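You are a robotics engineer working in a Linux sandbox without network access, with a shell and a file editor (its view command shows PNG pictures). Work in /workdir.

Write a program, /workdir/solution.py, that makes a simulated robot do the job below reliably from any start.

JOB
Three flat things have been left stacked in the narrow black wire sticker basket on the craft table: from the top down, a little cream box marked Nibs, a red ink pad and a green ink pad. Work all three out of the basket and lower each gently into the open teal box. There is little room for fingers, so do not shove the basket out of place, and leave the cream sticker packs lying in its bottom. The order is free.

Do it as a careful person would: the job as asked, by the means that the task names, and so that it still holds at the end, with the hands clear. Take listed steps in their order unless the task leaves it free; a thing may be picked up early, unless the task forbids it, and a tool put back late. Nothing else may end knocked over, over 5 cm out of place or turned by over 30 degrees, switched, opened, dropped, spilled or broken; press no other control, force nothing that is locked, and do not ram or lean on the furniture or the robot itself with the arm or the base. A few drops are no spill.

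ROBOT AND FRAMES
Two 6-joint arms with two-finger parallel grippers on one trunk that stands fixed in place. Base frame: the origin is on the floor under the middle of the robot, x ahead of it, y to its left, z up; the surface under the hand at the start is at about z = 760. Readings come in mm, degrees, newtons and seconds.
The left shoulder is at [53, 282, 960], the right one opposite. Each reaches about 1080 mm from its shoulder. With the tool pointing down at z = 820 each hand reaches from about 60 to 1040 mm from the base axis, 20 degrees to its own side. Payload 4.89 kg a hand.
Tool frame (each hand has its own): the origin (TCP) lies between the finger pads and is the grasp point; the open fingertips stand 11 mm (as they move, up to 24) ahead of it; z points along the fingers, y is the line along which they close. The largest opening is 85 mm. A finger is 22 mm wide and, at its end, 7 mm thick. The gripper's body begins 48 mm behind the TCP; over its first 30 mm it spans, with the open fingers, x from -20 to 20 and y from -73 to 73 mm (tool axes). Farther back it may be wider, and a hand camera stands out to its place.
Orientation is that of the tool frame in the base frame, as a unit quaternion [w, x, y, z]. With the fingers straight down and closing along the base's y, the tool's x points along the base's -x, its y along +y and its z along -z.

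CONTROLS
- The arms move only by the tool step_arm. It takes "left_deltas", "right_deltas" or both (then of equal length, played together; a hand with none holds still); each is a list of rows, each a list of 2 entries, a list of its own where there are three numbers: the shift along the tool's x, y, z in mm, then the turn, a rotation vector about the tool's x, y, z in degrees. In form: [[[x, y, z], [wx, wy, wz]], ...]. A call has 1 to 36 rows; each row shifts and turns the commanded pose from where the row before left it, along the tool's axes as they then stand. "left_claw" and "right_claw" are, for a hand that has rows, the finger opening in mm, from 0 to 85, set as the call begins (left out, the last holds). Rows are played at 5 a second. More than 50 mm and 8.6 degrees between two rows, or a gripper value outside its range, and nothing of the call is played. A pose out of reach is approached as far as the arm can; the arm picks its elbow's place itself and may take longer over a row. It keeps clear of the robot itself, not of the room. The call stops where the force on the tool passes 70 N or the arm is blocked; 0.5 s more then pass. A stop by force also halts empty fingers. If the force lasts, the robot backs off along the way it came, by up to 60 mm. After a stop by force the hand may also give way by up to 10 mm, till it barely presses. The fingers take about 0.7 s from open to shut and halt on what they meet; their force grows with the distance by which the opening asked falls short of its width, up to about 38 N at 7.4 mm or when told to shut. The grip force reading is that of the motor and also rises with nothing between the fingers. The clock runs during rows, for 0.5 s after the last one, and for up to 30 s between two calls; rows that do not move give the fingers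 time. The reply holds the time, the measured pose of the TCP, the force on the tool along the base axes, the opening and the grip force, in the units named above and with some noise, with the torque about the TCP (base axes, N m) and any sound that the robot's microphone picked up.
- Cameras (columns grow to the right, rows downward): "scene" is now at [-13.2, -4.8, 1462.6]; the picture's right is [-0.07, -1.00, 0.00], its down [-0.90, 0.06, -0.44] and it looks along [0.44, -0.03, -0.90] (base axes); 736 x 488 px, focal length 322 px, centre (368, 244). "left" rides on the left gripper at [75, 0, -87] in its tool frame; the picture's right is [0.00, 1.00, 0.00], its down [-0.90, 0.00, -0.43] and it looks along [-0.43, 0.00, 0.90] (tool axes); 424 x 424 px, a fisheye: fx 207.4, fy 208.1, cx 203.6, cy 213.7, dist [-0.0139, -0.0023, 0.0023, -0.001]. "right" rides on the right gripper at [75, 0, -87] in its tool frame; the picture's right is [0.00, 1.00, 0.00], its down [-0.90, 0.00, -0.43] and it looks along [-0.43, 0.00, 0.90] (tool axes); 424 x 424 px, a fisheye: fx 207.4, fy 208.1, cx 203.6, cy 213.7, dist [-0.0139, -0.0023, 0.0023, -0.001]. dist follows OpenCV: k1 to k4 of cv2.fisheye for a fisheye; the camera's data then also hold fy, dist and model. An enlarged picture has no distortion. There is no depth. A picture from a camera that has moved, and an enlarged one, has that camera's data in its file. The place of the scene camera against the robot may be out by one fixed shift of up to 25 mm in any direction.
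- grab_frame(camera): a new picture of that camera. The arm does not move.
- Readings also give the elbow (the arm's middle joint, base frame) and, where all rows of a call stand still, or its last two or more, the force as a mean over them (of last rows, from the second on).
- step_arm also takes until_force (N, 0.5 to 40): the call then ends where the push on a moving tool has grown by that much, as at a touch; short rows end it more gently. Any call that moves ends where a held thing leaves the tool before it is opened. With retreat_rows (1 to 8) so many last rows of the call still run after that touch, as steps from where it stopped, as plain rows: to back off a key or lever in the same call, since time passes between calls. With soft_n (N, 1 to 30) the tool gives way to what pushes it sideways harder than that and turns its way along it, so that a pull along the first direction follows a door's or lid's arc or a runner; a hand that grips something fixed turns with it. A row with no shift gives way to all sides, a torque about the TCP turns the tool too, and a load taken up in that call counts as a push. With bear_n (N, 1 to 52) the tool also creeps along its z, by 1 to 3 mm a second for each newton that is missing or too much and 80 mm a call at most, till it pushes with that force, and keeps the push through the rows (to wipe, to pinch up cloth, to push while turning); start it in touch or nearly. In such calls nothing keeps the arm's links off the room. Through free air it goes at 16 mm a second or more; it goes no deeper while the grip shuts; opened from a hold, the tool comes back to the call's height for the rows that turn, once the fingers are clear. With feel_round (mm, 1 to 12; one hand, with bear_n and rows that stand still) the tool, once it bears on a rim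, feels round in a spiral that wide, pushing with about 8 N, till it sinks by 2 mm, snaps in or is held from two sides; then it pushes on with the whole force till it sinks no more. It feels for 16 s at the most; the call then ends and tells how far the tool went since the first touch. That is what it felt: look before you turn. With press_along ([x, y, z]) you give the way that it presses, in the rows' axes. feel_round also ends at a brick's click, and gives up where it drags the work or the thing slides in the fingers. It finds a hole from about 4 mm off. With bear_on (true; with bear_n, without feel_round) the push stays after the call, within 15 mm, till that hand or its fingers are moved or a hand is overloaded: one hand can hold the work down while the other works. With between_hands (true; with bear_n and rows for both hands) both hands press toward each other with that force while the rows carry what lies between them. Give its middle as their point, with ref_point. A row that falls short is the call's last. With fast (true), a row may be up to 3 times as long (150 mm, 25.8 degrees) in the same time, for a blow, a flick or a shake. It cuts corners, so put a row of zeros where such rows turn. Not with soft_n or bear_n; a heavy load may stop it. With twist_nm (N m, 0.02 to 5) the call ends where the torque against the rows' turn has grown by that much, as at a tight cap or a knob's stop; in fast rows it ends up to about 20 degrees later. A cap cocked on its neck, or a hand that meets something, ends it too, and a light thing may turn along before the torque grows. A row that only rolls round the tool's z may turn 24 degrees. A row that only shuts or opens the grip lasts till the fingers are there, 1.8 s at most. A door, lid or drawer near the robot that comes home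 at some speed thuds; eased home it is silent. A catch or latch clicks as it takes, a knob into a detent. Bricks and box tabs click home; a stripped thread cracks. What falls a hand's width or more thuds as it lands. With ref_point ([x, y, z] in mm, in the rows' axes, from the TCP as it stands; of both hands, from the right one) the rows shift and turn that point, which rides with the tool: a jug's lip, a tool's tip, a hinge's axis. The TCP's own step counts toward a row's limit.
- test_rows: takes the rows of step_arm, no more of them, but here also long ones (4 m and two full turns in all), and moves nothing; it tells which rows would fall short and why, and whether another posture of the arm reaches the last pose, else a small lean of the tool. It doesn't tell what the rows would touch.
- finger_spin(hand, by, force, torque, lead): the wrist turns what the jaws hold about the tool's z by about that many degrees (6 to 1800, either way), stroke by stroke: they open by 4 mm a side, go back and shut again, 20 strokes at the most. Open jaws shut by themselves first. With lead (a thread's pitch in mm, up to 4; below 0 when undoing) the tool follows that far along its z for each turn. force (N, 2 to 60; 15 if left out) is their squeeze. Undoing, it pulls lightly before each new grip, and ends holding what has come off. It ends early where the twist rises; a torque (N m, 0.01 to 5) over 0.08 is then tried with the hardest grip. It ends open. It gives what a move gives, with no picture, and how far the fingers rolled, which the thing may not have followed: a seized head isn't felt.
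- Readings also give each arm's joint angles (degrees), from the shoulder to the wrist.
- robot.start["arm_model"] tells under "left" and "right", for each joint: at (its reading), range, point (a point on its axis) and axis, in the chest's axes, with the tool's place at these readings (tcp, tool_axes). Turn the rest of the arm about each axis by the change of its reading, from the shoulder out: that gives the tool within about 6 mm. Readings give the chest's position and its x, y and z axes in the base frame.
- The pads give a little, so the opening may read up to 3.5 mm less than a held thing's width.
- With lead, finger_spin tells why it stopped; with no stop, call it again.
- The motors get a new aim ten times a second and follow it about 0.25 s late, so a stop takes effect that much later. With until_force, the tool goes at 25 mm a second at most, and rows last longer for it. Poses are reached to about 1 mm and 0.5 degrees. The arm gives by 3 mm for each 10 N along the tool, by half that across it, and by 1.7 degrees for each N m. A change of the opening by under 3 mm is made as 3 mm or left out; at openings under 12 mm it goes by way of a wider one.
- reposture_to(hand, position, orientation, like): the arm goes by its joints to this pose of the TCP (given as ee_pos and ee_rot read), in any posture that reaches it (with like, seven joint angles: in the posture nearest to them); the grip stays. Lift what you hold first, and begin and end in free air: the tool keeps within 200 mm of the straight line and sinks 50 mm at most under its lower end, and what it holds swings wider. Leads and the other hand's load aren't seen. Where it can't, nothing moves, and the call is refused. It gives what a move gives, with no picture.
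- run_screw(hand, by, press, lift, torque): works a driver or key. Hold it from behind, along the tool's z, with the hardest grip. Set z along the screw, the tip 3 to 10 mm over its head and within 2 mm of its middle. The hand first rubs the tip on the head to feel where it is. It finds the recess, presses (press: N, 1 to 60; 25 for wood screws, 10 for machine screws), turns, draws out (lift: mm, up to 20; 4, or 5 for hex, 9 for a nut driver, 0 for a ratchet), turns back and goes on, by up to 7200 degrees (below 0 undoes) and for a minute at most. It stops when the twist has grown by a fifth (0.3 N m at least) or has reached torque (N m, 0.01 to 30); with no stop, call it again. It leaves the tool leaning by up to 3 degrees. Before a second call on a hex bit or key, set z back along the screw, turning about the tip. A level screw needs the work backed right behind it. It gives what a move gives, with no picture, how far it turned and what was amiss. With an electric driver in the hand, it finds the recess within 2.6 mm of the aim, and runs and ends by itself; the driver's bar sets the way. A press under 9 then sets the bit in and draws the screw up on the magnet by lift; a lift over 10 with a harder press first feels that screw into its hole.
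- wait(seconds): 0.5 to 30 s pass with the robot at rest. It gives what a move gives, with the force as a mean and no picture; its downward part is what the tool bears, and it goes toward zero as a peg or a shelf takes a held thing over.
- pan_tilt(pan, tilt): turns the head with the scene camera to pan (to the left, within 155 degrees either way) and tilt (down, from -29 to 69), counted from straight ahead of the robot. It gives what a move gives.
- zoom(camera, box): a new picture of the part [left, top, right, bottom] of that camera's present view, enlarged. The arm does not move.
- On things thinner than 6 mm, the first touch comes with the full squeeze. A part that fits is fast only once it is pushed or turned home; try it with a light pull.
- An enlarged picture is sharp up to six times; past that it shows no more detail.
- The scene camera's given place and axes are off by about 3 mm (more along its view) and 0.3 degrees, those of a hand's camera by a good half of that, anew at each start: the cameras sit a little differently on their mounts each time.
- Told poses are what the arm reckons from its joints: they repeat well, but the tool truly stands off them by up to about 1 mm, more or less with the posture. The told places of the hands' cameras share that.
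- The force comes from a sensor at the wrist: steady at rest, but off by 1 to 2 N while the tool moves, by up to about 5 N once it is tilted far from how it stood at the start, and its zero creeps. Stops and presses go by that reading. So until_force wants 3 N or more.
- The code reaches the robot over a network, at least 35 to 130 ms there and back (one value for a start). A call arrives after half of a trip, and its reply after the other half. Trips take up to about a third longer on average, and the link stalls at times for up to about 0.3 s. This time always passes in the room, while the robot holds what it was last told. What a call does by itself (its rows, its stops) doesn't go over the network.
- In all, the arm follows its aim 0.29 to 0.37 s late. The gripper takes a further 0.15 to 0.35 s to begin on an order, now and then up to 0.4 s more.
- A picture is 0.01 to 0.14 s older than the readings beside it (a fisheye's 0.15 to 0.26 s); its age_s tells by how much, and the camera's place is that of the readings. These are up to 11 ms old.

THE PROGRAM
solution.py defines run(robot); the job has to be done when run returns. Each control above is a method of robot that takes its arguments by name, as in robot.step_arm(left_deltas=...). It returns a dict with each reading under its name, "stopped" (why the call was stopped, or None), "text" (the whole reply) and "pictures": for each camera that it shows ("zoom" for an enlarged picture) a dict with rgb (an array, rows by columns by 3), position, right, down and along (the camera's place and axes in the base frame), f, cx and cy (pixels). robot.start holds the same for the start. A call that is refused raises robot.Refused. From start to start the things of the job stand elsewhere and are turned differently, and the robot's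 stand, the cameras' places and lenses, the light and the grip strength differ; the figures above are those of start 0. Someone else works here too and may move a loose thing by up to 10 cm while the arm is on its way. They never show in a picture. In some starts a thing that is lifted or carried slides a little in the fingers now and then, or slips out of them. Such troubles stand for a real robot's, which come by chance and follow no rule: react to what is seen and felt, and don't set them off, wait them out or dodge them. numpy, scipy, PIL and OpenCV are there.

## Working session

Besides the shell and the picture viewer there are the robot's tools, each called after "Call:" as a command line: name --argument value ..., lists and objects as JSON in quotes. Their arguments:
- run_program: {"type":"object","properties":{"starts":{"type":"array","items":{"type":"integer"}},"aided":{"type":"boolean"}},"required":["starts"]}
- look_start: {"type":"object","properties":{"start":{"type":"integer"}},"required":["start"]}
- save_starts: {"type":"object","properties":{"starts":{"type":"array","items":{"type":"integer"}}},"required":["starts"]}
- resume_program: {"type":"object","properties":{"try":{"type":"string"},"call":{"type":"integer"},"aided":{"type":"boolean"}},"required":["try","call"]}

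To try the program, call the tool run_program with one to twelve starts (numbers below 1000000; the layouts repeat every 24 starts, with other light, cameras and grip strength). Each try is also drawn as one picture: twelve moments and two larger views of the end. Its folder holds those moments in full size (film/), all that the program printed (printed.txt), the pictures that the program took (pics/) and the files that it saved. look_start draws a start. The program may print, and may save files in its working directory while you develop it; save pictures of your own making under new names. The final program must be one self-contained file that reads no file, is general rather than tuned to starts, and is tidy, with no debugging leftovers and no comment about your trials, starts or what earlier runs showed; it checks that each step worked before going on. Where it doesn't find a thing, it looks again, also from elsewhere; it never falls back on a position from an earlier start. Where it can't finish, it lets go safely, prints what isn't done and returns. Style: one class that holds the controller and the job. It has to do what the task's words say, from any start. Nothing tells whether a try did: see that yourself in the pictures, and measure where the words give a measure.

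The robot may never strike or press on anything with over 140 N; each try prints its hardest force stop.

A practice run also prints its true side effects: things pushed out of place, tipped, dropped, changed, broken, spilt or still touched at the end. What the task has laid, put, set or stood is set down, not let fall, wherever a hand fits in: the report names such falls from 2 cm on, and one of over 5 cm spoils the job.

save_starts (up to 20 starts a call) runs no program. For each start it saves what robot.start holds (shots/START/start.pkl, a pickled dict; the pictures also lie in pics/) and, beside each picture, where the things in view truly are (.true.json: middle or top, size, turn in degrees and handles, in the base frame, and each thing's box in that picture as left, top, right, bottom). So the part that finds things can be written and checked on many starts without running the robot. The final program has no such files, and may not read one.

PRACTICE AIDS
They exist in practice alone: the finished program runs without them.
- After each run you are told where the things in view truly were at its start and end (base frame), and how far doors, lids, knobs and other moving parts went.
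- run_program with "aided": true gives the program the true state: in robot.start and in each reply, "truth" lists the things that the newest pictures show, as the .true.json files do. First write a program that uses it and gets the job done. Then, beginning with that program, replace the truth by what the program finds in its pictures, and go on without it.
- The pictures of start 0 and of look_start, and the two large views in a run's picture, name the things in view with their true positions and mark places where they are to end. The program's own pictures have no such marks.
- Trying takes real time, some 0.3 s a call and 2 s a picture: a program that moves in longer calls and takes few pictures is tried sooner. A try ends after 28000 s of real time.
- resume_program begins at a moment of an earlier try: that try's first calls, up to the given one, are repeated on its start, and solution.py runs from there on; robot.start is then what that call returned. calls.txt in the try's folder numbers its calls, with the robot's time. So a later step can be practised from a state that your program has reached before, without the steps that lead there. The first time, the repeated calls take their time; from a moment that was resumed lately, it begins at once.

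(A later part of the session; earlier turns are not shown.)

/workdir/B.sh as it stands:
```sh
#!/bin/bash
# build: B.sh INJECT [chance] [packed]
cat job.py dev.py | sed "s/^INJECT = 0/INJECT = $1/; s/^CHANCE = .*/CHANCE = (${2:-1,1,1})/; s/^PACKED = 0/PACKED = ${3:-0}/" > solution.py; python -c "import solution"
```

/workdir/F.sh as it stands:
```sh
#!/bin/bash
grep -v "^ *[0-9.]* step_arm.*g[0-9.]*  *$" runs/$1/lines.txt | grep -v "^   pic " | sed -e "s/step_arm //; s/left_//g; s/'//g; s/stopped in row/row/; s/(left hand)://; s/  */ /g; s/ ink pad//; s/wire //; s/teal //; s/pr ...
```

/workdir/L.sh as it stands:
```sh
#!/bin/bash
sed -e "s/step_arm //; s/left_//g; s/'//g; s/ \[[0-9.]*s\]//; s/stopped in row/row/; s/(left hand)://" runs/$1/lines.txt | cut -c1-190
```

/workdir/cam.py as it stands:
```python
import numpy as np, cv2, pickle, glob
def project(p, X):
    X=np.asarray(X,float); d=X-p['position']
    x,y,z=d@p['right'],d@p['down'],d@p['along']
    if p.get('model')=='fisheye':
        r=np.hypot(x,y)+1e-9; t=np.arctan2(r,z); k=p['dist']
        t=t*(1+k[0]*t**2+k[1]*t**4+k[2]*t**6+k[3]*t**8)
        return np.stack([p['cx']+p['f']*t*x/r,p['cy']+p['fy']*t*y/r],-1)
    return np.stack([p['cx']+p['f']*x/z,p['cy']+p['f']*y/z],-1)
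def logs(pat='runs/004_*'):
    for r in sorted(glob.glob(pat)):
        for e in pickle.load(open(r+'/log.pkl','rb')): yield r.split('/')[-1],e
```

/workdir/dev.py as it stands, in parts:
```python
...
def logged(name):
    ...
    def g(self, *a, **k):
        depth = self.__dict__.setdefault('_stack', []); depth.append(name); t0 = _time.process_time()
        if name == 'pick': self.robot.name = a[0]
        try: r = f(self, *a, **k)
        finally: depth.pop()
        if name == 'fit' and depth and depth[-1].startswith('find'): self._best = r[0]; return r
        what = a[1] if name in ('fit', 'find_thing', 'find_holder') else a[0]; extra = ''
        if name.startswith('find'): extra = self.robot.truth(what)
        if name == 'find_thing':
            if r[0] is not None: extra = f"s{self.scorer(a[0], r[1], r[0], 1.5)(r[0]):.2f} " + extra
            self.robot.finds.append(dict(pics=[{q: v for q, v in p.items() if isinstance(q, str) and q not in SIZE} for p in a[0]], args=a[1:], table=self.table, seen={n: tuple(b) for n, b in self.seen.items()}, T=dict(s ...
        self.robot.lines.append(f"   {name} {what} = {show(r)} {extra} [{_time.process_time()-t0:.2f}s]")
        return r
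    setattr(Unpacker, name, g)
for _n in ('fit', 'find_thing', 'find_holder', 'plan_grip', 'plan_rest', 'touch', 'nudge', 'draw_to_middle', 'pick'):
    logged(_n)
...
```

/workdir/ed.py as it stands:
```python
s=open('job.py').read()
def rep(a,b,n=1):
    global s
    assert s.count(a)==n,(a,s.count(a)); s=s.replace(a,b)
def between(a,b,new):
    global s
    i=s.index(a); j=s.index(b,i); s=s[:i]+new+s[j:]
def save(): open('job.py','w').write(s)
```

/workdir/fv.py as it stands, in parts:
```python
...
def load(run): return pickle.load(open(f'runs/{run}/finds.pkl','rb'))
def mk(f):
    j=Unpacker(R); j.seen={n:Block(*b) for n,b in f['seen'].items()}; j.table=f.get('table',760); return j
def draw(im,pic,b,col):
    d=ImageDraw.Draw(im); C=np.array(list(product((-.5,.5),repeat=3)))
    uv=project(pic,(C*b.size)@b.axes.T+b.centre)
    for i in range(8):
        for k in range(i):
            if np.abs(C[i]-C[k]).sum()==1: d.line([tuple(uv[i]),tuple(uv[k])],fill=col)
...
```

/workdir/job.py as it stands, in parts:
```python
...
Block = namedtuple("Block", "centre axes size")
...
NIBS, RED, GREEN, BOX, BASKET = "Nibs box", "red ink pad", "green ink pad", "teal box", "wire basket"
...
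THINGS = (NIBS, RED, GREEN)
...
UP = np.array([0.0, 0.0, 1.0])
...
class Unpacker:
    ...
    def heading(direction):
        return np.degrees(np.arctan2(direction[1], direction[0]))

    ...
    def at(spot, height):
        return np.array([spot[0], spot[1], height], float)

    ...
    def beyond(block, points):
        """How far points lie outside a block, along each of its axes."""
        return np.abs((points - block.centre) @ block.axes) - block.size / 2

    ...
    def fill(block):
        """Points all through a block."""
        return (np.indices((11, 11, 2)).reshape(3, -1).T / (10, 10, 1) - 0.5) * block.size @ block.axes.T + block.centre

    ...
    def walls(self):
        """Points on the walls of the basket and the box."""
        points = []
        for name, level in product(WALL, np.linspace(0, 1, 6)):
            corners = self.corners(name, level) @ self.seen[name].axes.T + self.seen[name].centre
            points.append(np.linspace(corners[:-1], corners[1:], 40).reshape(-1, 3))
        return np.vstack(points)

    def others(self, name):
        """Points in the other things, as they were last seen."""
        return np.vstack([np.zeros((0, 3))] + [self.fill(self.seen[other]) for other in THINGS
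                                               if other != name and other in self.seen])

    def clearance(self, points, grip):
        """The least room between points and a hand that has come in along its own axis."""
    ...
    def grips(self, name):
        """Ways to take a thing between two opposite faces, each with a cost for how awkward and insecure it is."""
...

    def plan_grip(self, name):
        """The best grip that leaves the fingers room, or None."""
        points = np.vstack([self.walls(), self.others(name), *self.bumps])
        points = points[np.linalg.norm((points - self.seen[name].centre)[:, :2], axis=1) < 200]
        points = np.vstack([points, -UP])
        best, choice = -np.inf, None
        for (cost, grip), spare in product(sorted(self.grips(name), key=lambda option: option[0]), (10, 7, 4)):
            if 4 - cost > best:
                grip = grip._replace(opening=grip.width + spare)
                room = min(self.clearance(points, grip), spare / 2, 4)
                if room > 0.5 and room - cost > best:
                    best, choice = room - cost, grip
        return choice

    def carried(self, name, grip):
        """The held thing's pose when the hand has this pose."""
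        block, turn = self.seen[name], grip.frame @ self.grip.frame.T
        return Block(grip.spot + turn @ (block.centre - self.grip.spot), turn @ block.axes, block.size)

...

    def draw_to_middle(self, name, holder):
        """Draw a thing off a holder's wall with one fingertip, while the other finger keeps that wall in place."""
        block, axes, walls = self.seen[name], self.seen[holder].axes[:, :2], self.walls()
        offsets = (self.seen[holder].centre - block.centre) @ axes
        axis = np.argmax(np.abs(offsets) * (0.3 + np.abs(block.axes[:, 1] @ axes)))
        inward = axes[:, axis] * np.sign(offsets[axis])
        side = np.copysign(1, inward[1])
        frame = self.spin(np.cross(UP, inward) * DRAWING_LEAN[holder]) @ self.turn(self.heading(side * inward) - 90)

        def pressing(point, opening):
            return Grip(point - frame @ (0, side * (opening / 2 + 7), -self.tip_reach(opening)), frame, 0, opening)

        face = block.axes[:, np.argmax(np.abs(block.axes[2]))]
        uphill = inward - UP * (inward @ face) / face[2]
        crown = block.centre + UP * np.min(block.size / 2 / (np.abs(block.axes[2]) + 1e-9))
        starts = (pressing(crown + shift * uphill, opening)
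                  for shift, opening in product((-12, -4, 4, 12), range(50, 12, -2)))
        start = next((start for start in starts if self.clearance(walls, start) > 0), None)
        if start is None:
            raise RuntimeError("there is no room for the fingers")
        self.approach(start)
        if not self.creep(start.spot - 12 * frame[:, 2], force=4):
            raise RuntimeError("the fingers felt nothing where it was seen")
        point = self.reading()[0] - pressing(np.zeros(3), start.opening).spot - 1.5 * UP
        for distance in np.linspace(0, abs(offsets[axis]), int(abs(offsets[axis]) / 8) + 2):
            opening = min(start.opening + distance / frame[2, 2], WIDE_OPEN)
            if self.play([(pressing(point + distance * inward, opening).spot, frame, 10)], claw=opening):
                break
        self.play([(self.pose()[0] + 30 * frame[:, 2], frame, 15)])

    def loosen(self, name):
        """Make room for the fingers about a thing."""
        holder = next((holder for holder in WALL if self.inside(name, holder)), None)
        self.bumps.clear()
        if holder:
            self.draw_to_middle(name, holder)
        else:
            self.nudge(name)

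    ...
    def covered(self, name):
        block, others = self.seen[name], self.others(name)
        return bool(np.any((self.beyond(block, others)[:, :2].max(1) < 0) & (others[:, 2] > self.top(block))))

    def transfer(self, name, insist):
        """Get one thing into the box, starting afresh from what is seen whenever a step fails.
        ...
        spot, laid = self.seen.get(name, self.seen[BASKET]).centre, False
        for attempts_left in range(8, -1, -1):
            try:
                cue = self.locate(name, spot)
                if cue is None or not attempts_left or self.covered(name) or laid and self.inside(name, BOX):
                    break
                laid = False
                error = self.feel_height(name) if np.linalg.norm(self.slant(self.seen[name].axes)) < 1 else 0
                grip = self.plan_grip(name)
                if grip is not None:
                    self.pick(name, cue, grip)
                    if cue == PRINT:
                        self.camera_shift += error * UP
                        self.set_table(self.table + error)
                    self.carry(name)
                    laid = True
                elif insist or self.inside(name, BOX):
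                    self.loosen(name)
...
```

```bash
cd /workdir && ./L.sh 030_start10 | sed -n '/find_thing red/,$p' | grep -v "^   pic\|claw: 85.0}\|wire basket" | head -44 | cut -c1-150; ./F.sh 030_start10 | grep "find_thing red\|find_holder box" | cut -c1-140 | sed -n '7,30p'
```

```text
   find_thing red ink pad = (B[ 359.4 -103.3  789.7] y111.8 t29 up[ 0.28 -0.4   0.87] red ink pad) s0.54 T[356, -92, 783] y-72 t157
   find_thing red ink pad = (B[357.  -93.8 782.4] y109.3 t24 up[ 0.03 -0.41  0.91] red ink pad) s0.71 T[356, -92, 783] y-72 t157
   find_holder teal box = B[401. -87. 799.] y21.1 t0 up[0. 0. 1.] T[401, -87, 800] y21 t0
   plan_grip red ink pad = None 
 153.8 {deltas: 10} -> [389.6, -82.1, 897.2] F[0.7, -0.4, 1.4] o85.2 g0.1  
 156.2 {deltas: 3, claw: 18.0} -> [389.6, -82.0, 897.3] F[1.0, 0.0, 1.5] o18.0 g0.1  
 161.1 {deltas: 22, until_force: 4} -> [345.8, -99.0, 816.7] F[1.2, -0.2, 2.6] o17.7 g0.0 row 21  the force 
 162.0 {deltas: 1, claw: 18.0} -> [346.0, -98.9, 816.2] F[0.8, -0.1, 6.1] o17.7 g0.0  
 163.5 {deltas: 1, claw: 26.382968434714613} -> [349.9, -97.4, 816.7] F[2.1, -0.5, 3.3] o26.7 g0.1  
 165.1 {deltas: 1, claw: 34.765936869429225} -> [352.0, -96.6, 818.4] F[1.0, 0.0, 1.6] o34.4 g0.1  
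 166.7 {deltas: 1, claw: 43.14890530414383} -> [354.6, -95.4, 820.0] F[1.8, -1.0, 3.0] o43.1 g0.1  
 168.2 {deltas: 1, claw: 51.531873738858444} -> [357.6, -94.5, 820.8] F[-0.6, -0.8, 2.7] o51.1 g0.0  
 169.8 {deltas: 1, claw: 59.91484217357305} -> [360.5, -93.1, 821.6] F[1.8, -0.6, 2.9] o60.1 g0.0  
 171.3 {deltas: 1, claw: 68.29781060828766} -> [362.9, -92.5, 821.7] F[0.9, -0.7, 2.1] o67.9 g0.1  
 172.4 {deltas: 2} -> [376.4, -86.6, 847.0] F[1.2, -0.2, 0.9] o67.9 g0.1  
   draw_to_middle red ink pad = None 
 173.8 {deltas: 3} -> [376.7, -86.6, 929.6] F[1.1, 0.0, 1.0] o67.9 g0.1  
   find_thing red ink pad = (B[394.8 -79.  782.9] y109.7 t18 up[ 0.02 -0.3   0.95] red ink pad) s0.77 T[394, -77, 783] y-71 t157
   find_holder teal box = B[400.1 -87.7 799. ] y23.4 t0 up[0. 0. 1.] T[401, -87, 800] y21 t0
   plan_grip red ink pad = None 
 181.9 {deltas: 5} -> [401.1, -93.2, 902.4] F[1.1, 1.5, -1.4] o85.2 g0.1  
 183.8 {deltas: 3, claw: 50.0} -> [401.0, -93.1, 902.7] F[0.7, 1.0, -1.6] o49.9 g0.0  
 188.4 {deltas: 21, until_force: 4} -> [383.7, -53.2, 828.9] F[-0.4, 2.1, -0.6] o49.9 g0.0 row 20  the force 
 189.4 {deltas: 1, claw: 50.0} -> [383.9, -53.6, 828.4] F[-0.3, 1.3, -0.2] o49.9 g0.2  
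 190.9 {deltas: 1, claw: 55.788875180245434} -> [384.7, -55.5, 828.1] F[-0.1, 1.7, 0.0] o56.1 g0.1  
 192.5 {deltas: 1, claw: 61.57775036049087} -> [385.4, -57.0, 828.3] F[0.6, 2.1, 0.3] o62.0 g0.1  
 193.8 {deltas: 3} -> [391.4, -70.8, 854.6] F[0.6, 1.3, -1.6] o62.0 g0.0  
   draw_to_middle red ink pad = None 
 195.0 {deltas: 2} -> [391.5, -70.8, 930.1] F[0.5, 1.7, -1.7] o62.0 g0.1  
   find_thing red ink pad = (B[395.8 -86.5 781.9] y106.6 t21 up[ 0.04 -0.36  0.93] red ink pad) s0.83 T[395, -85, 782] y-74 t158
   find_holder teal box = B[403.3 -90.8 799. ] y22.8 t0 up[0. 0. 1.] T[403, -91, 800] y21 t0
   plan_grip red ink pad = None 
 203.2 {deltas: 10} -> [413.2, -79.6, 903.6] F[1.0, 0.0, 1.4] o85.2 g0.1  
 205.1 {deltas: 3, claw: 50.0} -> [413.2, -79.6, 903.5] F[1.1, -0.1, 1.5] o49.9 g0.0  
 210.1 {deltas: 22, until_force: 4} -> [369.0, -98.7, 819.4] F[0.0, -1.1, 2.6] o49.9 g0.0 row 22  the force 
 211.0 {deltas: 1, claw: 50.0} -> [369.3, -98.5, 819.3] F[0.2, -0.8, 4.3] o49.9 g0.1  
 212.5 {deltas: 1, claw: 56.05990390313923} -> [371.0, -97.9, 819.3] F[0.4, -1.1, 3.6] o56.1 g0.0  
 213.9 {deltas: 3} -> [384.6, -91.4, 844.9] F[1.1, -0.4, 0.8] o56.1 g0.0  
   draw_to_middle red ink pad = None 
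 215.2 {deltas: 3} -> [384.9, -91.5, 930.9] F[0.9, -0.3, 0.9] o56.1 g0.2  
   find_thing red ink pad = (B[399.4 -84.9 783.5] y107.1 t20 up[ 0.05 -0.35  0.94] red ink pad) s0.85 T[399, -83, 782] y-74 t158
   find_holder teal box = B[406.  -89.8 799. ] y22.6 t0 up[0. 0. 1.] T[406, -89, 800] y21 t0
   plan_grip red ink pad = None 
 224.4 {deltas: 10} -> [416.0, -77.9, 903.4] F[1.0, 0.1, 1.5] o84.9 g0.0  
 find_holder box = B[400.1 -87.7 799. ] y23.4 t0 up[0. 0. 1.] T[401, -87, 800] y21 t0 [0.08s]
 find_thing red = (B[395.8 -86.5 781.9] y106.6 t21 up[ 0.04 -0.36 0.93] red ink pad) s0.83 T[395, -85, 782] y-74 t158 [0.34s]
 find_holder box = B[403.3 -90.8 799. ] y22.8 t0 up[0. 0. 1.] T[403, -91, 800] y21 t0 [0.07s]
 find_thing red = (B[399.4 -84.9 783.5] y107.1 t20 up[ 0.05 -0.35 0.94] red ink pad) s0.85 T[399, -83, 782] y-74 t158 [0.35s]
 find_holder box = B[406. -89.8 799. ] y22.6 t0 up[0. 0. 1.] T[406, -89, 800] y21 t0 [0.07s]
 find_thing red = (B[402.5 -83. 782.3] y106.8 t16 up[ 0.04 -0.28 0.96] red ink pad) s0.80 T[403, -81, 782] y-74 t158 [0.33s]
 find_holder box = B[408.4 -88. 799. ] y23.0 t0 up[0. 0. 1.] T[409, -87, 800] y21 t0 [0.07s]
 find_thing red = (B[404.5 -81.2 782.4] y106.9 t17 up[ 0.04 -0.28 0.96] red ink pad) s0.81 T[405, -79, 782] y-74 t158 [0.34s]
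 find_holder box = B[410.4 -86.1 799. ] y23.1 t0 up[0. 0. 1.] T[411, -86, 800] y21 t0 [0.07s]
 find_thing red = (B[407.2 -80.3 782.2] y107.0 t17 up[ 0.04 -0.29 0.96] red ink pad) s0.79 T[407, -78, 782] y-73 t158 [0.38s]
 find_holder box = B[413.1 -85.1 799. ] y23.0 t0 up[0. 0. 1.] T[414, -85, 800] y21 t0 [0.07s]
 find_thing red = (B[410.4 -79.1 782.4] y107.1 t17 up[ 0.04 -0.28 0.96] red ink pad) s0.80 T[411, -77, 782] y-73 t158 [0.36s]
 find_holder box = B[416.5 -84. 799. ] y23.3 t0 up[0. 0. 1.] T[417, -83, 800] y22 t0 [0.08s]
 find_thing red = (B[413.7 -77.5 782.4] y107.4 t17 up[ 0.04 -0.28 0.96] red ink pad) s0.80 T[414, -76, 782] y-73 t158 [0.38s]
 find_holder box = B[420.1 -82. 799. ] y22.8 t0 up[0. 0. 1.] T[420, -82, 800] y22 t0 [0.08s]
 find_holder box = B[423.5 -82.5 799. ] y21.6 t0 up[0. 0. 1.] T[420, -82, 800] y22 t0 [0.08s]
 find_holder box = B[418.7 -83.1 799. ] y23.2 t0 up[0. 0. 1.] T[419, -82, 800] y22 t0 [0.08s]
```

```bash
cd /workdir && python - <<'E'
from fv import *
F=load('030_start10')
for i,f in enumerate(F):
    if f['args'][0]==RED and f['got'] and i in (4,5,8):
        j=mk(f); j.seen[RED]=Block(*f['got']); print(i,j.seen[RED].centre.round(),{n:(b.centre.round(),round(j.heading(b.axes[:,0]))) for n,b in j.seen.items()})
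        G=sorted(j.grips(RED),key=lambda o:o[0]); print(len(G))
        out=[]
        for c,g in G:
            g=g._replace(opening=g.width+4); out.append((round(j.clearance(j.walls(),g),1),round(j.clearance(j.others(RED),g),1),round(c,1),g.spot.round(),round(j.heading(g.frame[:,0])),g.frame[:,2].round(2),round(g.depth)))
        for o in sorted(out,key=lambda o:-min(o[:2]))[:3]: print('  ',o)
        for o in sorted(out,key=lambda o:-o[0])[:1]: print('  ',o)
E
```

```text
4 [399. -85. 784.] {'teal box': (array([403., -91., 799.]), 23), 'wire basket': (array([326., 124., 793.]), 0), 'Nibs box': (array([405., -88., 772.]), 105), 'red ink pad': (array([399., -85., 784.]), 107)}
210
   (np.float64(-7.5), np.float64(-3.9), np.float64(-6.2), array([388., -55., 791.]), -79, array([-0.39,  0.16,  0.91]), 9)
   (np.float64(-7.5), np.float64(-3.9), np.float64(-6.0), array([388., -55., 791.]), -79, array([-0.39,  0.16,  0.91]), 9)
   (np.float64(-7.5), np.float64(-3.9), np.float64(-5.9), array([388., -55., 791.]), 101, array([-0.39,  0.16,  0.91]), 9)
   (np.float64(-7.5), np.float64(-3.9), np.float64(-6.2), array([388., -55., 791.]), -79, array([-0.39,  0.16,  0.91]), 9)
5 [403. -83. 782.] {'teal box': (array([406., -90., 799.]), 23), 'wire basket': (array([326., 124., 793.]), 0), 'Nibs box': (array([407., -87., 772.]), 105), 'red ink pad': (array([403., -83., 782.]), 107)}
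210
   (np.float64(-4.3), np.float64(-2.8), np.float64(-7.9), array([393., -55., 788.]), -74, array([-0.26, -0.08,  0.96]), 11)
   (np.float64(-4.3), np.float64(-2.8), np.float64(-7.6), array([393., -55., 788.]), 106, array([-0.26, -0.08,  0.96]), 11)
   (np.float64(-4.3), np.float64(-2.8), np.float64(-6.9), array([392., -55., 790.]), -74, array([-0.26, -0.08,  0.96]), 9)
   (np.float64(-2.9), np.float64(-11.1), np.float64(-2.3), array([398., -78., 791.]), 97, array([-0.37,  0.41,  0.83]), 5)
8 [410. -79. 782.] {'teal box': (array([413., -85., 799.]), 23), 'wire basket': (array([326., 124., 793.]), 0), 'Nibs box': (array([414., -83., 772.]), 105), 'red ink pad': (array([410., -79., 782.]), 107)}
210
   (np.float64(-4.4), np.float64(-3.8), np.float64(-7.9), array([400., -51., 788.]), -74, array([-0.27, -0.08,  0.96]), 11)
   (np.float64(-4.4), np.float64(-3.8), np.float64(-7.6), array([400., -51., 788.]), 106, array([-0.27, -0.08,  0.96]), 11)
   (np.float64(-4.4), np.float64(-3.8), np.float64(-6.9), array([400., -51., 790.]), -74, array([-0.27, -0.08,  0.96]), 9)
   (np.float64(-3.0), np.float64(-10.4), np.float64(-2.5), array([406., -75., 791.]), 97, array([-0.38,  0.41,  0.83]), 5)
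```

```bash
cd /workdir && python - <<'E'
exec(open('ed.py').read())
between("    def plan_grip(self","    def carried(self",'''    def plan_grip(self, name, shift=0):
        """The merit of the best grip that leaves the fingers room, and that grip or None, were the thing shifted so."""
        walls, others = np.vstack([self.walls(), *self.bumps]) - shift, self.others(name)
        walls = np.vstack([walls[np.linalg.norm((walls - self.seen[name].centre)[:, :2], axis=1) < 200], -UP])
        best, choice = -20, None
        for (cost, grip), spare in product(sorted(self.grips(name), key=lambda option: option[0]), (10, 7, 4)):
            if 4 - cost > best:
                grip = grip._replace(opening=grip.width + spare)
                room = min(self.clearance(walls, grip), spare / 2, 4)
                if room > 0.5 and room - cost > best:
                    merit = room - cost - 10 * (len(others) and self.clearance(others, grip) < 1)
                    best, choice = (merit, grip) if merit > best else (best, choice)
        return best, choice

    def plan_shift(self, name, holder):
        """The shift within a holder that would best give the fingers room; failing that, the shift to its middle."""
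        block, home = self.seen[name], self.seen[holder]
        options = []
        for place in product(range(-30, 31, 10), repeat=2):
            shift = self.at(home.centre + home.axes @ (*place, 0) - block.centre, 0)
            if not any(place) or self.beyond(home, self.fill(block) + shift)[:, :2].max() < -4:
                options.append((self.plan_grip(name, shift)[0] - np.hypot(*place) / 40 - np.hypot(*shift[:2]) / 50, shift))
        return max(options, key=lambda option: option[0])[1]

''')
between("    def draw_to_middle(self","        side = np.copysign(1, inward[1])",'''    def draw(self, name, holder):
        """Draw a thing off a holder's wall with one fingertip, while the other finger keeps that wall in place."""
        block, axes, walls = self.seen[name], self.seen[holder].axes, self.walls()
        shifts = self.plan_shift(name, holder) @ axes
        axis = np.argmax(np.abs(shifts))
        inward, length = axes[:, axis] * np.copysign(1, shifts[axis]), abs(shifts[axis])
''')
between("        crown = block.centre + UP","        start = next((start",'''        height, extent = (np.min(block.size / 2 / (np.abs(way @ block.axes) + 1e-9)) for way in (UP, uphill))
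        starts = (pressing(block.centre + height * UP + along * uphill, opening)
                  for along, opening in product(np.arange(10 - extent, extent, 6), range(70, 12, -2)))
''')
rep("np.linspace(0, abs(offsets[axis]), int(abs(offsets[axis]) / 8) + 2)","np.linspace(0, length, int(length / 8) + 2)")
rep("self.draw_to_middle(name, holder)","self.draw(name, holder)")
rep("grip = self.plan_grip(name)\n","_, grip = self.plan_grip(name)\n")
save()
s=open('dev.py').read()
s=s.replace("'draw_to_middle'","'draw', 'plan_shift'").replace("        what = a[1]","        if name == 'plan_grip' and depth: return r\n        what = a[1]")
open('dev.py','w').write(s)
E
./B.sh 0 0,0,0 1
```

```text
(no output)
```

Call:
resume_program --try "020_start10" --call 70 --aided true

```text
start 10: the program ran to its end; ended at 359 s after 157 calls; force stops 0; side effects: red pad was dropped, not set down; red ink pad was let fall 12 cm into its place; picture: runs/031_start10/film.png
truly, at the start (base frame, mm): tin of nibs middle [320.0, 130.0, 830.0], turned 90.0 degrees; open gift box middle [402.0, -86.0, 800.0], turned 21.0 degrees; red ink pad middle [320.0, 130.0, 814.0], turned -180.0 degrees; green ink pad middle [320.0, 130.0, 799.0], turned -180.0 degrees; thick notebook middle [605.0, -35.0, 877.0], turned 100.0 degrees; corner rounder lever middle [354.0, -404.0, 1082.0], turned to -0.0 degrees (shut 0.0, open 82.0); sage notebook middle [550.0, 114.0, 864.0], turned 128.0 degrees; sage notebook middle [560.0, 121.0, 864.0], turned 128.0 degrees; sage notebook middle [570.0, 129.0, 864.0], turned 128.0 degrees; corner rounder ram middle [372.0, -450.0, 987.0], slid to -0.0 (shut 0.0, open 70.0); box of push pins middle [460.0, 160.0, 787.0],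 turned 95.0 degrees; wire easel middle [561.0, 122.0, 825.0], turned 128.0 degrees; corner rounder die middle [372.0, -450.0, 872.0], slid to -0.0 (shut 0.0, open 34.0); memo pad middle [700.0, -390.0, 764.0], turned 86.0 degrees; corner rounder middle [369.0, -450.0, 869.0], turned 90.0 degrees; wire basket middle [325.0, 125.0, 795.0], turned 90.0 degrees
truly, at the end (base frame, mm): tin of nibs middle [462.0, -60.0, 772.0], turned 20.0 degrees; open gift box middle [427.0, -75.0, 800.0], turned 23.0 degrees; red ink pad middle [418.0, -96.0, 781.0], turned -67.0 degrees; green ink pad middle [444.0, -89.0, 806.0], turned 120.0 degrees; thick notebook middle [605.0, -35.0, 877.0], turned 100.0 degrees; sage notebook middle [550.0, 114.0, 864.0], turned 128.0 degrees; sage notebook middle [560.0, 121.0, 864.0], turned 128.0 degrees; sage notebook middle [570.0, 129.0, 864.0], turned 128.0 degrees; box of push pins middle [460.0, 160.0, 787.0], turned 95.0 degrees; wire easel middle [561.0, 122.0, 825.0], turned 128.0 degrees; wire basket middle [325.0, 126.0, 795.0], turned 90.0 degrees; sticker pack middle [325.0, 125.0, 785.0], turned 90.0 degrees; sticker pack middle [325.0, 125.0, 771.0], turned 88.0 degrees; corner rounder lever middle [354.0, -404.0, 1082.0], turned to -0.0 degrees (shut 0.0, open 82.0); corner rounder ram middle [372.0, -450.0, 987.0], slid to -0.0 (shut 0.0, open 70.0); eyelet setter lever middle [344.0, -634.0, 1068.0], turned to -0.0 degrees (shut 0.0, open 82.0)
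truly, parts that move: corner rounder lever turns from 0 (shut) to 82 (open) degrees: -0 at the start, -0 to -0 on the way, -0 at the end; corner rounder ram slides from 0 (shut) to 70 (open) mm: -0 at the start, -0 to -0 on the way, -0 at the end; corner rounder die slides from 0 (shut) to 34 (open) mm: -0 at the start, -0 to -0 on the way, -0 at the end; eyelet setter lever turns from 0 (shut) to 82 (open) degrees: -0 at the start, -0 to -0 on the way, -0 at the end
All three things lie in the teal box.
t 358.8 | r | g
```

```bash
cd /workdir && cat > G.sh <<'E'
#!/bin/bash
# compact log of finds and plans
./F.sh $1 | grep "find_thing\|find_holder box\|plan_\|nudge\|held t\|inject\|claw: 0.0\|until_force" | sed -e 's/find_thing //; s/find_holder box = B.* T/box T/; s/ \[[0-9.]*s\]//; s/up\[/u[/; s/ red ink pad)\| green ink pad)\| Nibs box)/)/; s/{deltas: [0-9]*,* *//; s/until_force: /f/; s/ the force//; s/ = / /; s/plan_//' | cut -c1-${2:-130}
E
chmod +x G.sh; ./G.sh 031_start10 | sed -n '3,48p'
```

```text
 red (B[ 358.4 -100. 786.8] y111.0 t27 u[ 0.18 -0.41 0.89]) s0.58 T[356, -92, 783] y-72 t157
 red (B[357. -93.7 783. ] y109.4 t24 u[ 0.03 -0.4 0.91]) s0.72 T[356, -92, 783] y-72 t157
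 box T[401, -87, 800] y21 t0
 grip red (-20 None)
 shift red [64.76 36.56 0. ]
 161.7 f4} -> [346.1, -99.3, 816.8] F[1.4, -0.6, 2.5] o17.7 g0.2 row 21 
 red (B[415.4 -70.2 784.7] y110.0 t20 u[ 0.03 -0.34 0.94]) s0.78 T[415, -69, 784] y-71 t155
 box T[417, -80, 800] y21 t0
 grip red (-20 None)
 shift red [19.25 -2.28 0. ]
 197.3 f4} -> [373.3, -87.9, 816.9] F[0.1, -0.5, 2.3] o56.1 g0.0 row 22 
 red (B[420.6 -68.6 786.5] y109.8 t29 u[ 0.05 -0.48 0.87]) s0.82 T[421, -67, 786] y-71 t148
 red (B[420.2 -68.8 786.6] y109.5 t32 u[ 0.03 -0.52 0.85]) s0.87 T[421, -67, 786] y-71 t148
 box T[418, -79, 800] y22 t0
 grip red (-20 None)
 shift red [29.39 -9.16 0. ]
 229.0 f4} -> [379.8, -85.8, 818.7] F[1.3, -0.2, 1.3] o62.0 g0.0 row 23 
 red (B[439.2 -60.5 787.5] y109.9 t0 u[0. 0. 1.]) s0.86 T[439, -59, 787] y-70 t180
 red (B[439.2 -60.3 788.2] y110.0 t0 u[ 0. -0. 1.]) s0.87 T[439, -59, 787] y-70 t180
 box T[425, -76, 800] y23 t0
 258.1 f3} -> [439.6, -60.3, 819.2] F[0.6, 0.5, 1.3] o20.5 g0.0 row 22 
 grip red (-20 None)
 shift red [-14.15 -16.28 0. ]
 268.9 f4} -> [470.2, -46.8, 825.2] F[0.4, 0.5, -0.9] o27.9 g0.1 row 20 
 red (B[428.6 -64.8 787.8] y109.9 t0 u[ 0. -0. 1.]) s0.83 T[429, -63, 787] y-70 t180
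 box T[427, -75, 800] y23 t0
 291.0 f3} -> [427.8, -64.6, 819.1] F[0.4, 0.4, 1.5] o20.1 g0.0 row 22 
 grip red (10.24 G[435.4 -83.6 795.5] y-70 z[-0. -0. 1.] w72.0 o82.0)
 303.3 claw: 0.0} -> [435.6, -83.7, 796.4] F[0.2, 0.3, 0.4] o71.9 g30.3 rel[-7.6 20.7 -9.4] tilt180
 rest red G[ 440. -112.9 796.4] y-75 z[-0. 0. 1.] w72.0 o81.0
 box T[427, -75, 800] y23 t0
 308.9 f3.5} -> [440.9, -113.1, 796.4] F[0.3, -0.3, 0.8] o71.9 g30.5 row 8 rel[-5.9 21.1 -9.4] tilt180
 red (B[424. -95. 783.3] y113.3 t23 u[ 0.02 -0.39 0.92]) s0.85 T[424, -93, 783] y-67 t156
 box T[427, -75, 800] y23 t0
 green (B[320.9 129.3 791.6] y0.3 t0 u[-0. -0. 1.]) s0.87 T[320, 130, 799] y-180 t0
 330.5 f3} -> [321.1, 129.2, 831.2] F[0.4, 0.5, 1.6] o20.1 g0.0 row 17 
 grip green (12.0 G[320.9 129.3 807.6] y0 z[-0. 0. 1.] w72.0 o82.0)
 341.1 claw: 0.0} -> [320.5, 128.9, 807.9] F[0.4, 0.2, 2.8] o71.9 g30.9 rel[-0.5 0.1 -8.9] tilt0
 rest green G[452.4 -86.2 820.9] y-60 z[0. 0. 1.] w72.0 o81.0
 box T[427, -75, 800] y23 t0
 348.8 f3.5} -> [452.0, -86.1, 811.7] F[0.0, 0.1, 0.8] o71.9 g30.6 row 10 rel[ 0. 0.1 -8.7] tilt0
 green (B[446.5 -89.8 801.6] y120.6 t22 u[-0.05 -0.37 0.93]) s0.84 T[444, -89, 806] y120 t20
 box T[427, -75, 800] y23 t0
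```

Call:
resume_program --try "020_start8" --call 95 --aided true

```text
start 8: the program ran to its end; ended at 234 s after 59 calls; force stops 0; side effects: red pad was dropped, not set down; red ink pad was let fall 9 cm into its place; picture: runs/032_start8/film.png
truly, at the start (base frame, mm): tin of nibs middle [320.0, 130.0, 830.0], turned 90.0 degrees; open gift box middle [437.0, -229.0, 800.0], turned -119.0 degrees; red ink pad middle [320.0, 130.0, 814.0], turned -180.0 degrees; green ink pad middle [320.0, 130.0, 799.0], turned -180.0 degrees; sage notebook middle [570.0, 129.0, 864.0], turned 128.0 degrees; sage notebook middle [560.0, 121.0, 864.0], turned 128.0 degrees; sage notebook middle [550.0, 114.0, 864.0], turned 128.0 degrees; corner rounder lever middle [354.0, -404.0, 1082.0], turned to -0.0 degrees (shut 0.0, open 82.0); corner rounder ram middle [372.0, -450.0, 987.0], slid to -0.0 (shut 0.0, open 70.0); wire easel middle [560.0, 122.0, 825.0], turned 128.0 degrees; box of push pins middle [460.0, 160.0, 787.0], turned 95.0 degrees; thick notebook middle [605.0, -35.0, 877.0], turned 100.0 degrees; corner rounder die middle [373.0, -450.0, 872.0], slid to -0.0 (shut 0.0, open 34.0); memo pad middle [700.0, -390.0, 764.0], turned 86.0 degrees; corner rounder middle [369.0, -450.0, 869.0], turned 90.0 degrees; memo pad middle [710.0, -500.0, 764.0], turned 89.0 degrees
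truly, at the end (base frame, mm): tin of nibs middle [437.0, -273.0, 772.0], turned 12.0 degrees; open gift box middle [439.0, -229.0, 800.0], turned -119.0 degrees; red ink pad middle [422.0, -186.0, 771.0], turned 61.0 degrees; green ink pad middle [427.0, -247.0, 787.0], turned -120.0 degrees; corner rounder lever middle [354.0, -404.0, 1082.0], turned to -0.0 degrees (shut 0.0, open 82.0); thick notebook middle [605.0, -35.0, 877.0], turned 100.0 degrees; corner rounder ram middle [372.0, -450.0, 987.0], slid to -0.0 (shut 0.0, open 70.0); corner rounder die middle [373.0, -450.0, 872.0], slid to -0.0 (shut 0.0, open 34.0); corner rounder middle [369.0, -450.0, 869.0], turned 90.0 degrees; sage notebook middle [550.0, 114.0, 864.0], turned 128.0 degrees; sage notebook middle [560.0, 121.0, 864.0], turned 128.0 degrees; sage notebook middle [570.0, 129.0, 864.0], turned 128.0 degrees; wire basket middle [325.0, 125.0, 795.0], turned 90.0 degrees; sticker pack middle [325.0, 125.0, 785.0], turned 90.0 degrees; eyelet setter lever middle [345.0, -634.0, 1068.0], turned to -0.0 degrees (shut 0.0, open 82.0); sticker pack middle [325.0, 125.0, 771.0], turned 88.0 degrees
truly, parts that move: corner rounder lever turns from 0 (shut) to 82 (open) degrees: -0 at the start, -0 to -0 on the way, -0 at the end; corner rounder ram slides from 0 (shut) to 70 (open) mm: -0 at the start, -0 to -0 on the way, -0 at the end; corner rounder die slides from 0 (shut) to 34 (open) mm: -0 at the start, -0 to -0 on the way, -0 at the end; eyelet setter lever turns from 0 (shut) to 82 (open) degrees: -0 at the start, -0 to -0 on the way, -0 at the end; eyelet setter die slides from 0 (shut) to 34 (open) mm: -0 at the start, -0 to -0 on the way, -0 at the end; eyelet setter ram slides from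 0 (shut) to 70 (open) mm: -0 at the start, -0 to -0 on the way, -0 at the end
All three things lie in the teal box.
t 233.8 | g
```

```bash
cd /workdir && ./G.sh 032_start8 | sed -n '3,16p'; python - <<'E'
from fv import *
F=load('032_start8')
f=[f for f in F if f['args'][0]==RED and f['got']][-1]
j=mk(f); j.seen[RED]=Block(*f['got']); print({n:(b.centre.round(),round(j.heading(b.axes[:,0]))) for n,b in j.seen.items()}, j.covered(RED))
E
```

```text
 red (None None) T[422, -186, 771] y61 t0
 red (B[ 418.4 -186.3 795.5] y125.3 t46 u[0.65 0.31 0.69]) s0.60 T[422, -186, 771] y61 t0
 red (B[ 420.3 -188.1 762.2] y61.4 t0 u[-0. 0. 1.]) s0.76 T[422, -186, 771] y61 t0
 box T[439, -228, 800] y-119 t0
 green (B[318.8 130.1 787.5] y0.2 t0 u[-0. -0. 1.]) s0.84 T[320, 130, 799] y-180 t0
 206.2 f3} -> [319.6, 131.3, 831.1] F[0.4, -0.1, 0.8] o20.0 g0.1 row 16 
 grip green (12.0 G[318.8 130.1 807.5] y0 z[-0. 0. 1.] w72.0 o82.0)
 216.1 claw: 0.0} -> [318.4, 129.8, 807.6] F[1.0, 0.6, 0.5] o72.0 g39.4 rel[ 1.6 0.2 -8.6] tilt0
 rest green G[ 426.8 -248.4 796. ] y60 z[0. 0. 1.] w72.0 o81.0
 box T[439, -228, 800] y-119 t0
 223.6 f3.5} -> [426.5, -249.1, 795.8] F[0.7, 0.2, 1.7] o72.0 g39.4 row 8 rel[ 0.5 1.1 -7.8] tilt0
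 green (B[ 424.6 -248.5 779. ] y60.3 t0 u[-0. -0. 1.]) s0.79 T[427, -247, 787] y-120 t1
 box T[439, -229, 800] y-119 t0
{'teal box': (array([ 436., -234.,  796.]), 62), 'wire basket': (array([324., 124., 790.]), 0), 'Nibs box': (array([ 437., -273.,  772.]), 102), 'red ink pad': (array([ 420., -188.,  762.]), 61)} False
```

```bash
cd /workdir && python - <<'E'
exec(open('ed.py').read())
between("    def covered(self","    def transfer(self",'''    def covered(self, name):
        """Whether another thing that has yet to be packed lies on this one."""
        block = self.seen[name]
        return any(other.centre[2] > block.centre[2] + 8 and self.beyond(block, self.fill(other))[:, :2].max(1).min() < -5
                   for other in (self.seen[other] for other in THINGS if other in self.seen and other not in self.packed))

''')
save()
E
./B.sh 0 0,0,0 1
```

```text
(no output)
```

Call:
resume_program --try "020_start8" --call 95 --aided true

```text
start 8: the program ran to its end; ended at 309 s after 101 calls; force stops 0; side effects: none; picture: runs/033_start8/film.png
truly, at the start (base frame, mm): tin of nibs middle [320.0, 130.0, 830.0], turned 90.0 degrees; open gift box middle [437.0, -229.0, 800.0], turned -119.0 degrees; red ink pad middle [320.0, 130.0, 814.0], turned -180.0 degrees; green ink pad middle [320.0, 130.0, 799.0], turned -180.0 degrees; sage notebook middle [570.0, 129.0, 864.0], turned 128.0 degrees; sage notebook middle [560.0, 121.0, 864.0], turned 128.0 degrees; sage notebook middle [550.0, 114.0, 864.0], turned 128.0 degrees; corner rounder lever middle [354.0, -404.0, 1082.0], turned to -0.0 degrees (shut 0.0, open 82.0); corner rounder ram middle [372.0, -450.0, 987.0], slid to -0.0 (shut 0.0, open 70.0); wire easel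 middle [560.0, 122.0, 825.0], turned 128.0 degrees; box of push pins middle [460.0, 160.0, 787.0], turned 95.0 degrees; thick notebook middle [605.0, -35.0, 877.0], turned 100.0 degrees; corner rounder die middle [373.0, -450.0, 872.0], slid to -0.0 (shut 0.0, open 34.0); memo pad middle [700.0, -390.0, 764.0], turned 86.0 degrees; corner rounder middle [369.0, -450.0, 869.0], turned 90.0 degrees; memo pad middle [710.0, -500.0, 764.0], turned 89.0 degrees
truly, at the end (base frame, mm): tin of nibs middle [441.0, -282.0, 772.0], turned -5.0 degrees; open gift box middle [433.0, -226.0, 800.0], turned -119.0 degrees; red ink pad middle [421.0, -238.0, 784.0], turned 59.0 degrees; green ink pad middle [430.0, -223.0, 796.0], turned -90.0 degrees; thick notebook middle [605.0, -35.0, 877.0], turned 100.0 degrees; corner rounder lever middle [354.0, -404.0, 1082.0], turned to -0.0 degrees (shut 0.0, open 82.0); corner rounder ram middle [372.0, -450.0, 987.0], slid to -0.0 (shut 0.0, open 70.0); corner rounder die middle [373.0, -450.0, 872.0], slid to -0.0 (shut 0.0, open 34.0); sage notebook middle [550.0, 114.0, 864.0], turned 128.0 degrees; sage notebook middle [560.0, 121.0, 864.0], turned 128.0 degrees; corner rounder middle [369.0, -450.0, 869.0], turned 90.0 degrees; sage notebook middle [570.0, 129.0, 864.0], turned 128.0 degrees; wire basket middle [325.0, 125.0, 795.0], turned 90.0 degrees; sticker pack middle [325.0, 126.0, 785.0], turned 90.0 degrees; wire easel middle [560.0, 122.0, 825.0], turned 128.0 degrees; sticker pack middle [325.0, 126.0, 771.0], turned 88.0 degrees
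truly, parts that move: corner rounder lever turns from 0 (shut) to 82 (open) degrees: -0 at the start, -0 to -0 on the way, -0 at the end; corner rounder ram slides from 0 (shut) to 70 (open) mm: -0 at the start, -0 to -0 on the way, -0 at the end; corner rounder die slides from 0 (shut) to 34 (open) mm: -0 at the start, -0 to -0 on the way, -0 at the end; eyelet setter lever turns from 0 (shut) to 82 (open) degrees: -0 at the start, -0 to -0 on the way, -0 at the end; eyelet setter die slides from 0 (shut) to 34 (open) mm: -0 at the start, -0 to -0 on the way, -0 at the end; eyelet setter ram slides from 0 (shut) to 70 (open) mm: -0 at the start, -0 to -0 on the way, -0 at the end
All three things lie in the teal box.
t 308.5 | r | g
```

```bash
cd /workdir; cat B.sh; cat dev.py; cat L.sh F.sh G.sh; wc job.py
```

```text
#!/bin/bash
# build: B.sh INJECT [chance] [packed]
cat job.py dev.py | sed "s/^INJECT = 0/INJECT = $1/; s/^CHANCE = .*/CHANCE = (${2:-1,1,1})/; s/^PACKED = 0/PACKED = ${3:-0}/" > solution.py; python -c "import solution"


# ---- development logging
import pickle, time as _time
INJECT = 0
PACKED = 0
TN={NIBS:'tin of nibs',RED:'red ink pad',GREEN:'green ink pad',BOX:'open gift box',BASKET:'wire basket'}
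class Spy:
    def __init__(s, robot):
        s.r = robot; s.start = robot.start; s.Refused = robot.Refused; s.lines = []; s.pics = []; s.T = {}; s.t = 0; s.carry = []; s.dz = 0; s.note(robot.start)
        s.rng = np.random.default_rng(sum(int(p['rgb'].sum()) for k, p in robot.start['pictures'].items() if k == 'scene') + INJECT); s.dropped = {}; s.finds = []; s.rep = robot.start
    def note(s, rep):
        s.now = {t['name']: t for t in rep.get('truth') or []}
        s.T.update(s.now)
    def truth(s, name):
        t = s.T.get(TN.get(name, TN[NIBS]))
        return f"T{[int(c) for c in t['centre']]} y{t['yaw']:.0f} t{t['tilt']}" + ('' if t['name'] in s.now else '?') if t else ''
    def inject(s, f, a):
        rows = a['left_deltas']; s.dropped[s.name] = s.dropped.get(s.name, 0) + 1
        far = [i for i, r in enumerate(rows) if np.linalg.norm(r[0]) > 21]
        k = s.rng.choice(far[:-1]) if far[:-1] and s.rng.random() < 0.85 else s.rng.integers(1, len(rows) - 1)
        u = s.rng.random(); row = np.array(rows[k])
        rep = f(left_deltas=rows[:k] + [(row * u).tolist()])
        if rep['stopped']: return rep
        p = np.round(rep['left_ee_pos']); w = min(rep['left_opening'] + 4, 85)
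        f(left_deltas=[(row * s.rng.uniform(0, .5)).tolist()] * 2 + [[[0, 0, 0], [0, 0, 0]]], left_claw=w)
        f(left_deltas=[[[0, 0, -30], [0, 0, 0]]] * 2)
        rep = dict(f(left_deltas=[[[0, 0, 0], [0, 0, 0]]] * 3, left_claw=0)); rep['stopped'] = 'injected'
        s.carry.append(f"INJ@{p[:2]}")
        return rep
    def __getattr__(s, k):
        f = getattr(s.r, k)
        def call(**a):
            if INJECT and k == 'step_arm' and s.__dict__.get('lifting') and len(a['left_deltas']) > 5 and s.dropped.get(s.name, 0) < CHANCE[THINGS.index(s.name)]: rep = s.inject(f, a)
            else: rep = f(**a)
            s.lifting = a.get('left_claw') == 0 or k == 'wait' and s.__dict__.get('lifting')
            s.note(rep)
            if 'left_ee_pos' in rep:
                s.t = rep['time_s']; s.rep = rep
                o = {x: (len(y) if x.endswith('deltas') else y) for x, y in a.items()}
                snd = [l for l in rep['text'].split('\n') if 'thud' in l or 'sound' in l]
                rel = ''
                if s.now:
                    p = np.array(rep['left_ee_pos']); t = s.now.get(TN.get(s.__dict__.get('name')))
                    if t and np.linalg.norm(np.array(t['centre']) - p) < 50 and rep['left_grip_force'] > 5:
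                        dz = t['centre'][2] - p[2]; rel = f" rel{np.round(np.array(t['centre']) - p, 1)} tilt{t['tilt']}"
                        if a.get('left_claw') == 0: s.carry.append(f"| {t['name'][0]}"); s.dz = dz
                        elif s.dz - dz > 1.8: s.carry.append(f"slide{s.dz - dz:.0f}@{p[2]:.0f}"); s.dz = dz
                if 'left the tool' in (rep['stopped'] or ''): s.carry.append(f"LEFT@{np.round(rep['left_ee_pos'])}")
                snd = ('THUD' if snd else '') + rel
                s.lines.append(f"{s.t:6.1f} {k} {o} -> {rep['left_ee_pos']} F{rep['left_wrist_force']} o{rep['left_opening']} g{rep['left_grip_force']} {(rep['stopped'] or '')[:40]} {snd or ''}")
            else:
                s.pics.append(dict(pic=list(rep['pictures'].values())[0], T=dict(s.T), now=list(s.now), t=s.t)); s.lines.append(f'   pic {len(s.pics)-1}')
            return rep
        return call
CHANCE = (1, 1, 1)
def show(x):
    if isinstance(x, Block): return f"B{x.centre.round(1)} y{Unpacker.heading(x.axes[:,0]):.1f} t{np.linalg.norm(Unpacker.slant(x.axes)):.0f} up{x.axes[2].round(2)}"
    if isinstance(x, Grip): return f"G{x.spot.round(1)} y{Unpacker.heading(x.frame[:,0]):.0f} z{x.frame[:,2].round(2)} w{x.width} o{x.opening}"
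    if isinstance(x, (tuple, list)): return '(' + ' '.join(show(y) for y in x) + ')'
    if isinstance(x, dict): return 'pic'
    if isinstance(x, (np.ndarray, float, np.floating)): return str(np.round(x, 2))
    return str(x)
def logged(name):
    f = getattr(Unpacker, name)
    def g(self, *a, **k):
        depth = self.__dict__.setdefault('_stack', []); depth.append(name); t0 = _time.process_time()
        if name == 'pick': self.robot.name = a[0]
        try: r = f(self, *a, **k)
        finally: depth.pop()
        if name == 'fit' and depth and depth[-1].startswith('find'): self._best = r[0]; return r
        if name == 'plan_grip' and depth: return r
        what = a[1] if name in ('fit', 'find_thing', 'find_holder') else a[0]; extra = ''
        if name.startswith('find'): extra = self.robot.truth(what)
        if name == 'find_thing':
            if r[0] is not None: extra = f"s{self.scorer(a[0], r[1], r[0], 1.5)(r[0]):.2f} " + extra
            self.robot.finds.append(dict(pics=[{q: v for q, v in p.items() if isinstance(q, str) and q not in SIZE} for p in a[0]], args=a[1:], table=self.table, seen={n: tuple(b) for n, b in self.seen.items()}, T=dict(self.robot.T), now=list(self.robot.now), got=r[0] and tuple(r[0])))
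        self.robot.lines.append(f"   {name} {what} = {show(r)} {extra} [{_time.process_time()-t0:.2f}s]")
        return r
    setattr(Unpacker, name, g)
for _n in ('fit', 'find_thing', 'find_holder', 'plan_grip', 'plan_rest', 'touch', 'nudge', 'draw', 'plan_shift', 'pick'):
    logged(_n)
def run(robot):
    spy = Spy(robot); job = Unpacker(spy)
    if PACKED:
        cal = job.calibrate
        def calibrate():
            cal(); job.look(job.seen[BOX].centre)
            for k, n in enumerate(THINGS[:PACKED]):
                t = spy.T.get(TN[n]); job.packed.append(n)
                job.seen[n] = Block(np.array(t['centre'], float) if t else job.at(job.seen[BOX].centre, 772 + 15 * k), job.turn((t['yaw'] if t else 0) + 90 * (k == 0)), np.array(SIZE[n], float))
        job.calibrate = calibrate
    try: job.run()
    finally:
        print('t', spy.t, *spy.carry)
        open('lines.txt', 'w').write('\n'.join(spy.lines)); pickle.dump(spy.pics, open('pics.pkl', 'wb')); pickle.dump(spy.finds, open('finds.pkl', 'wb'))
#!/bin/bash
sed -e "s/step_arm //; s/left_//g; s/'//g; s/ \[[0-9.]*s\]//; s/stopped in row/row/; s/(left hand)://" runs/$1/lines.txt | cut -c1-190
#!/bin/bash
grep -v "^ *[0-9.]* step_arm.*g[0-9.]*  *$" runs/$1/lines.txt | grep -v "^   pic " | sed -e "s/step_arm //; s/left_//g; s/'//g; s/stopped in row/row/; s/(left hand)://; s/  */ /g; s/ ink pad//; s/wire //; s/teal //; s/print on the Nibs box/PRINT/" | cut -c1-170
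#!/bin/bash
# compact log of finds and plans
./F.sh $1 | grep "find_thing\|find_holder box\|plan_\|nudge\|held t\|inject\|claw: 0.0\|until_force" | sed -e 's/find_thing //; s/find_holder box = B.* T/box T/; s/ \[[0-9.]*s\]//; s/up\[/u[/; s/ red ink pad)\| green ink pad)\| Nibs box)/)/; s/{deltas: [0-9]*,* *//; s/until_force: /f/; s/ the force//; s/ = / /; s/plan_//' | cut -c1-${2:-130}
  826  5325 44894 job.py
```

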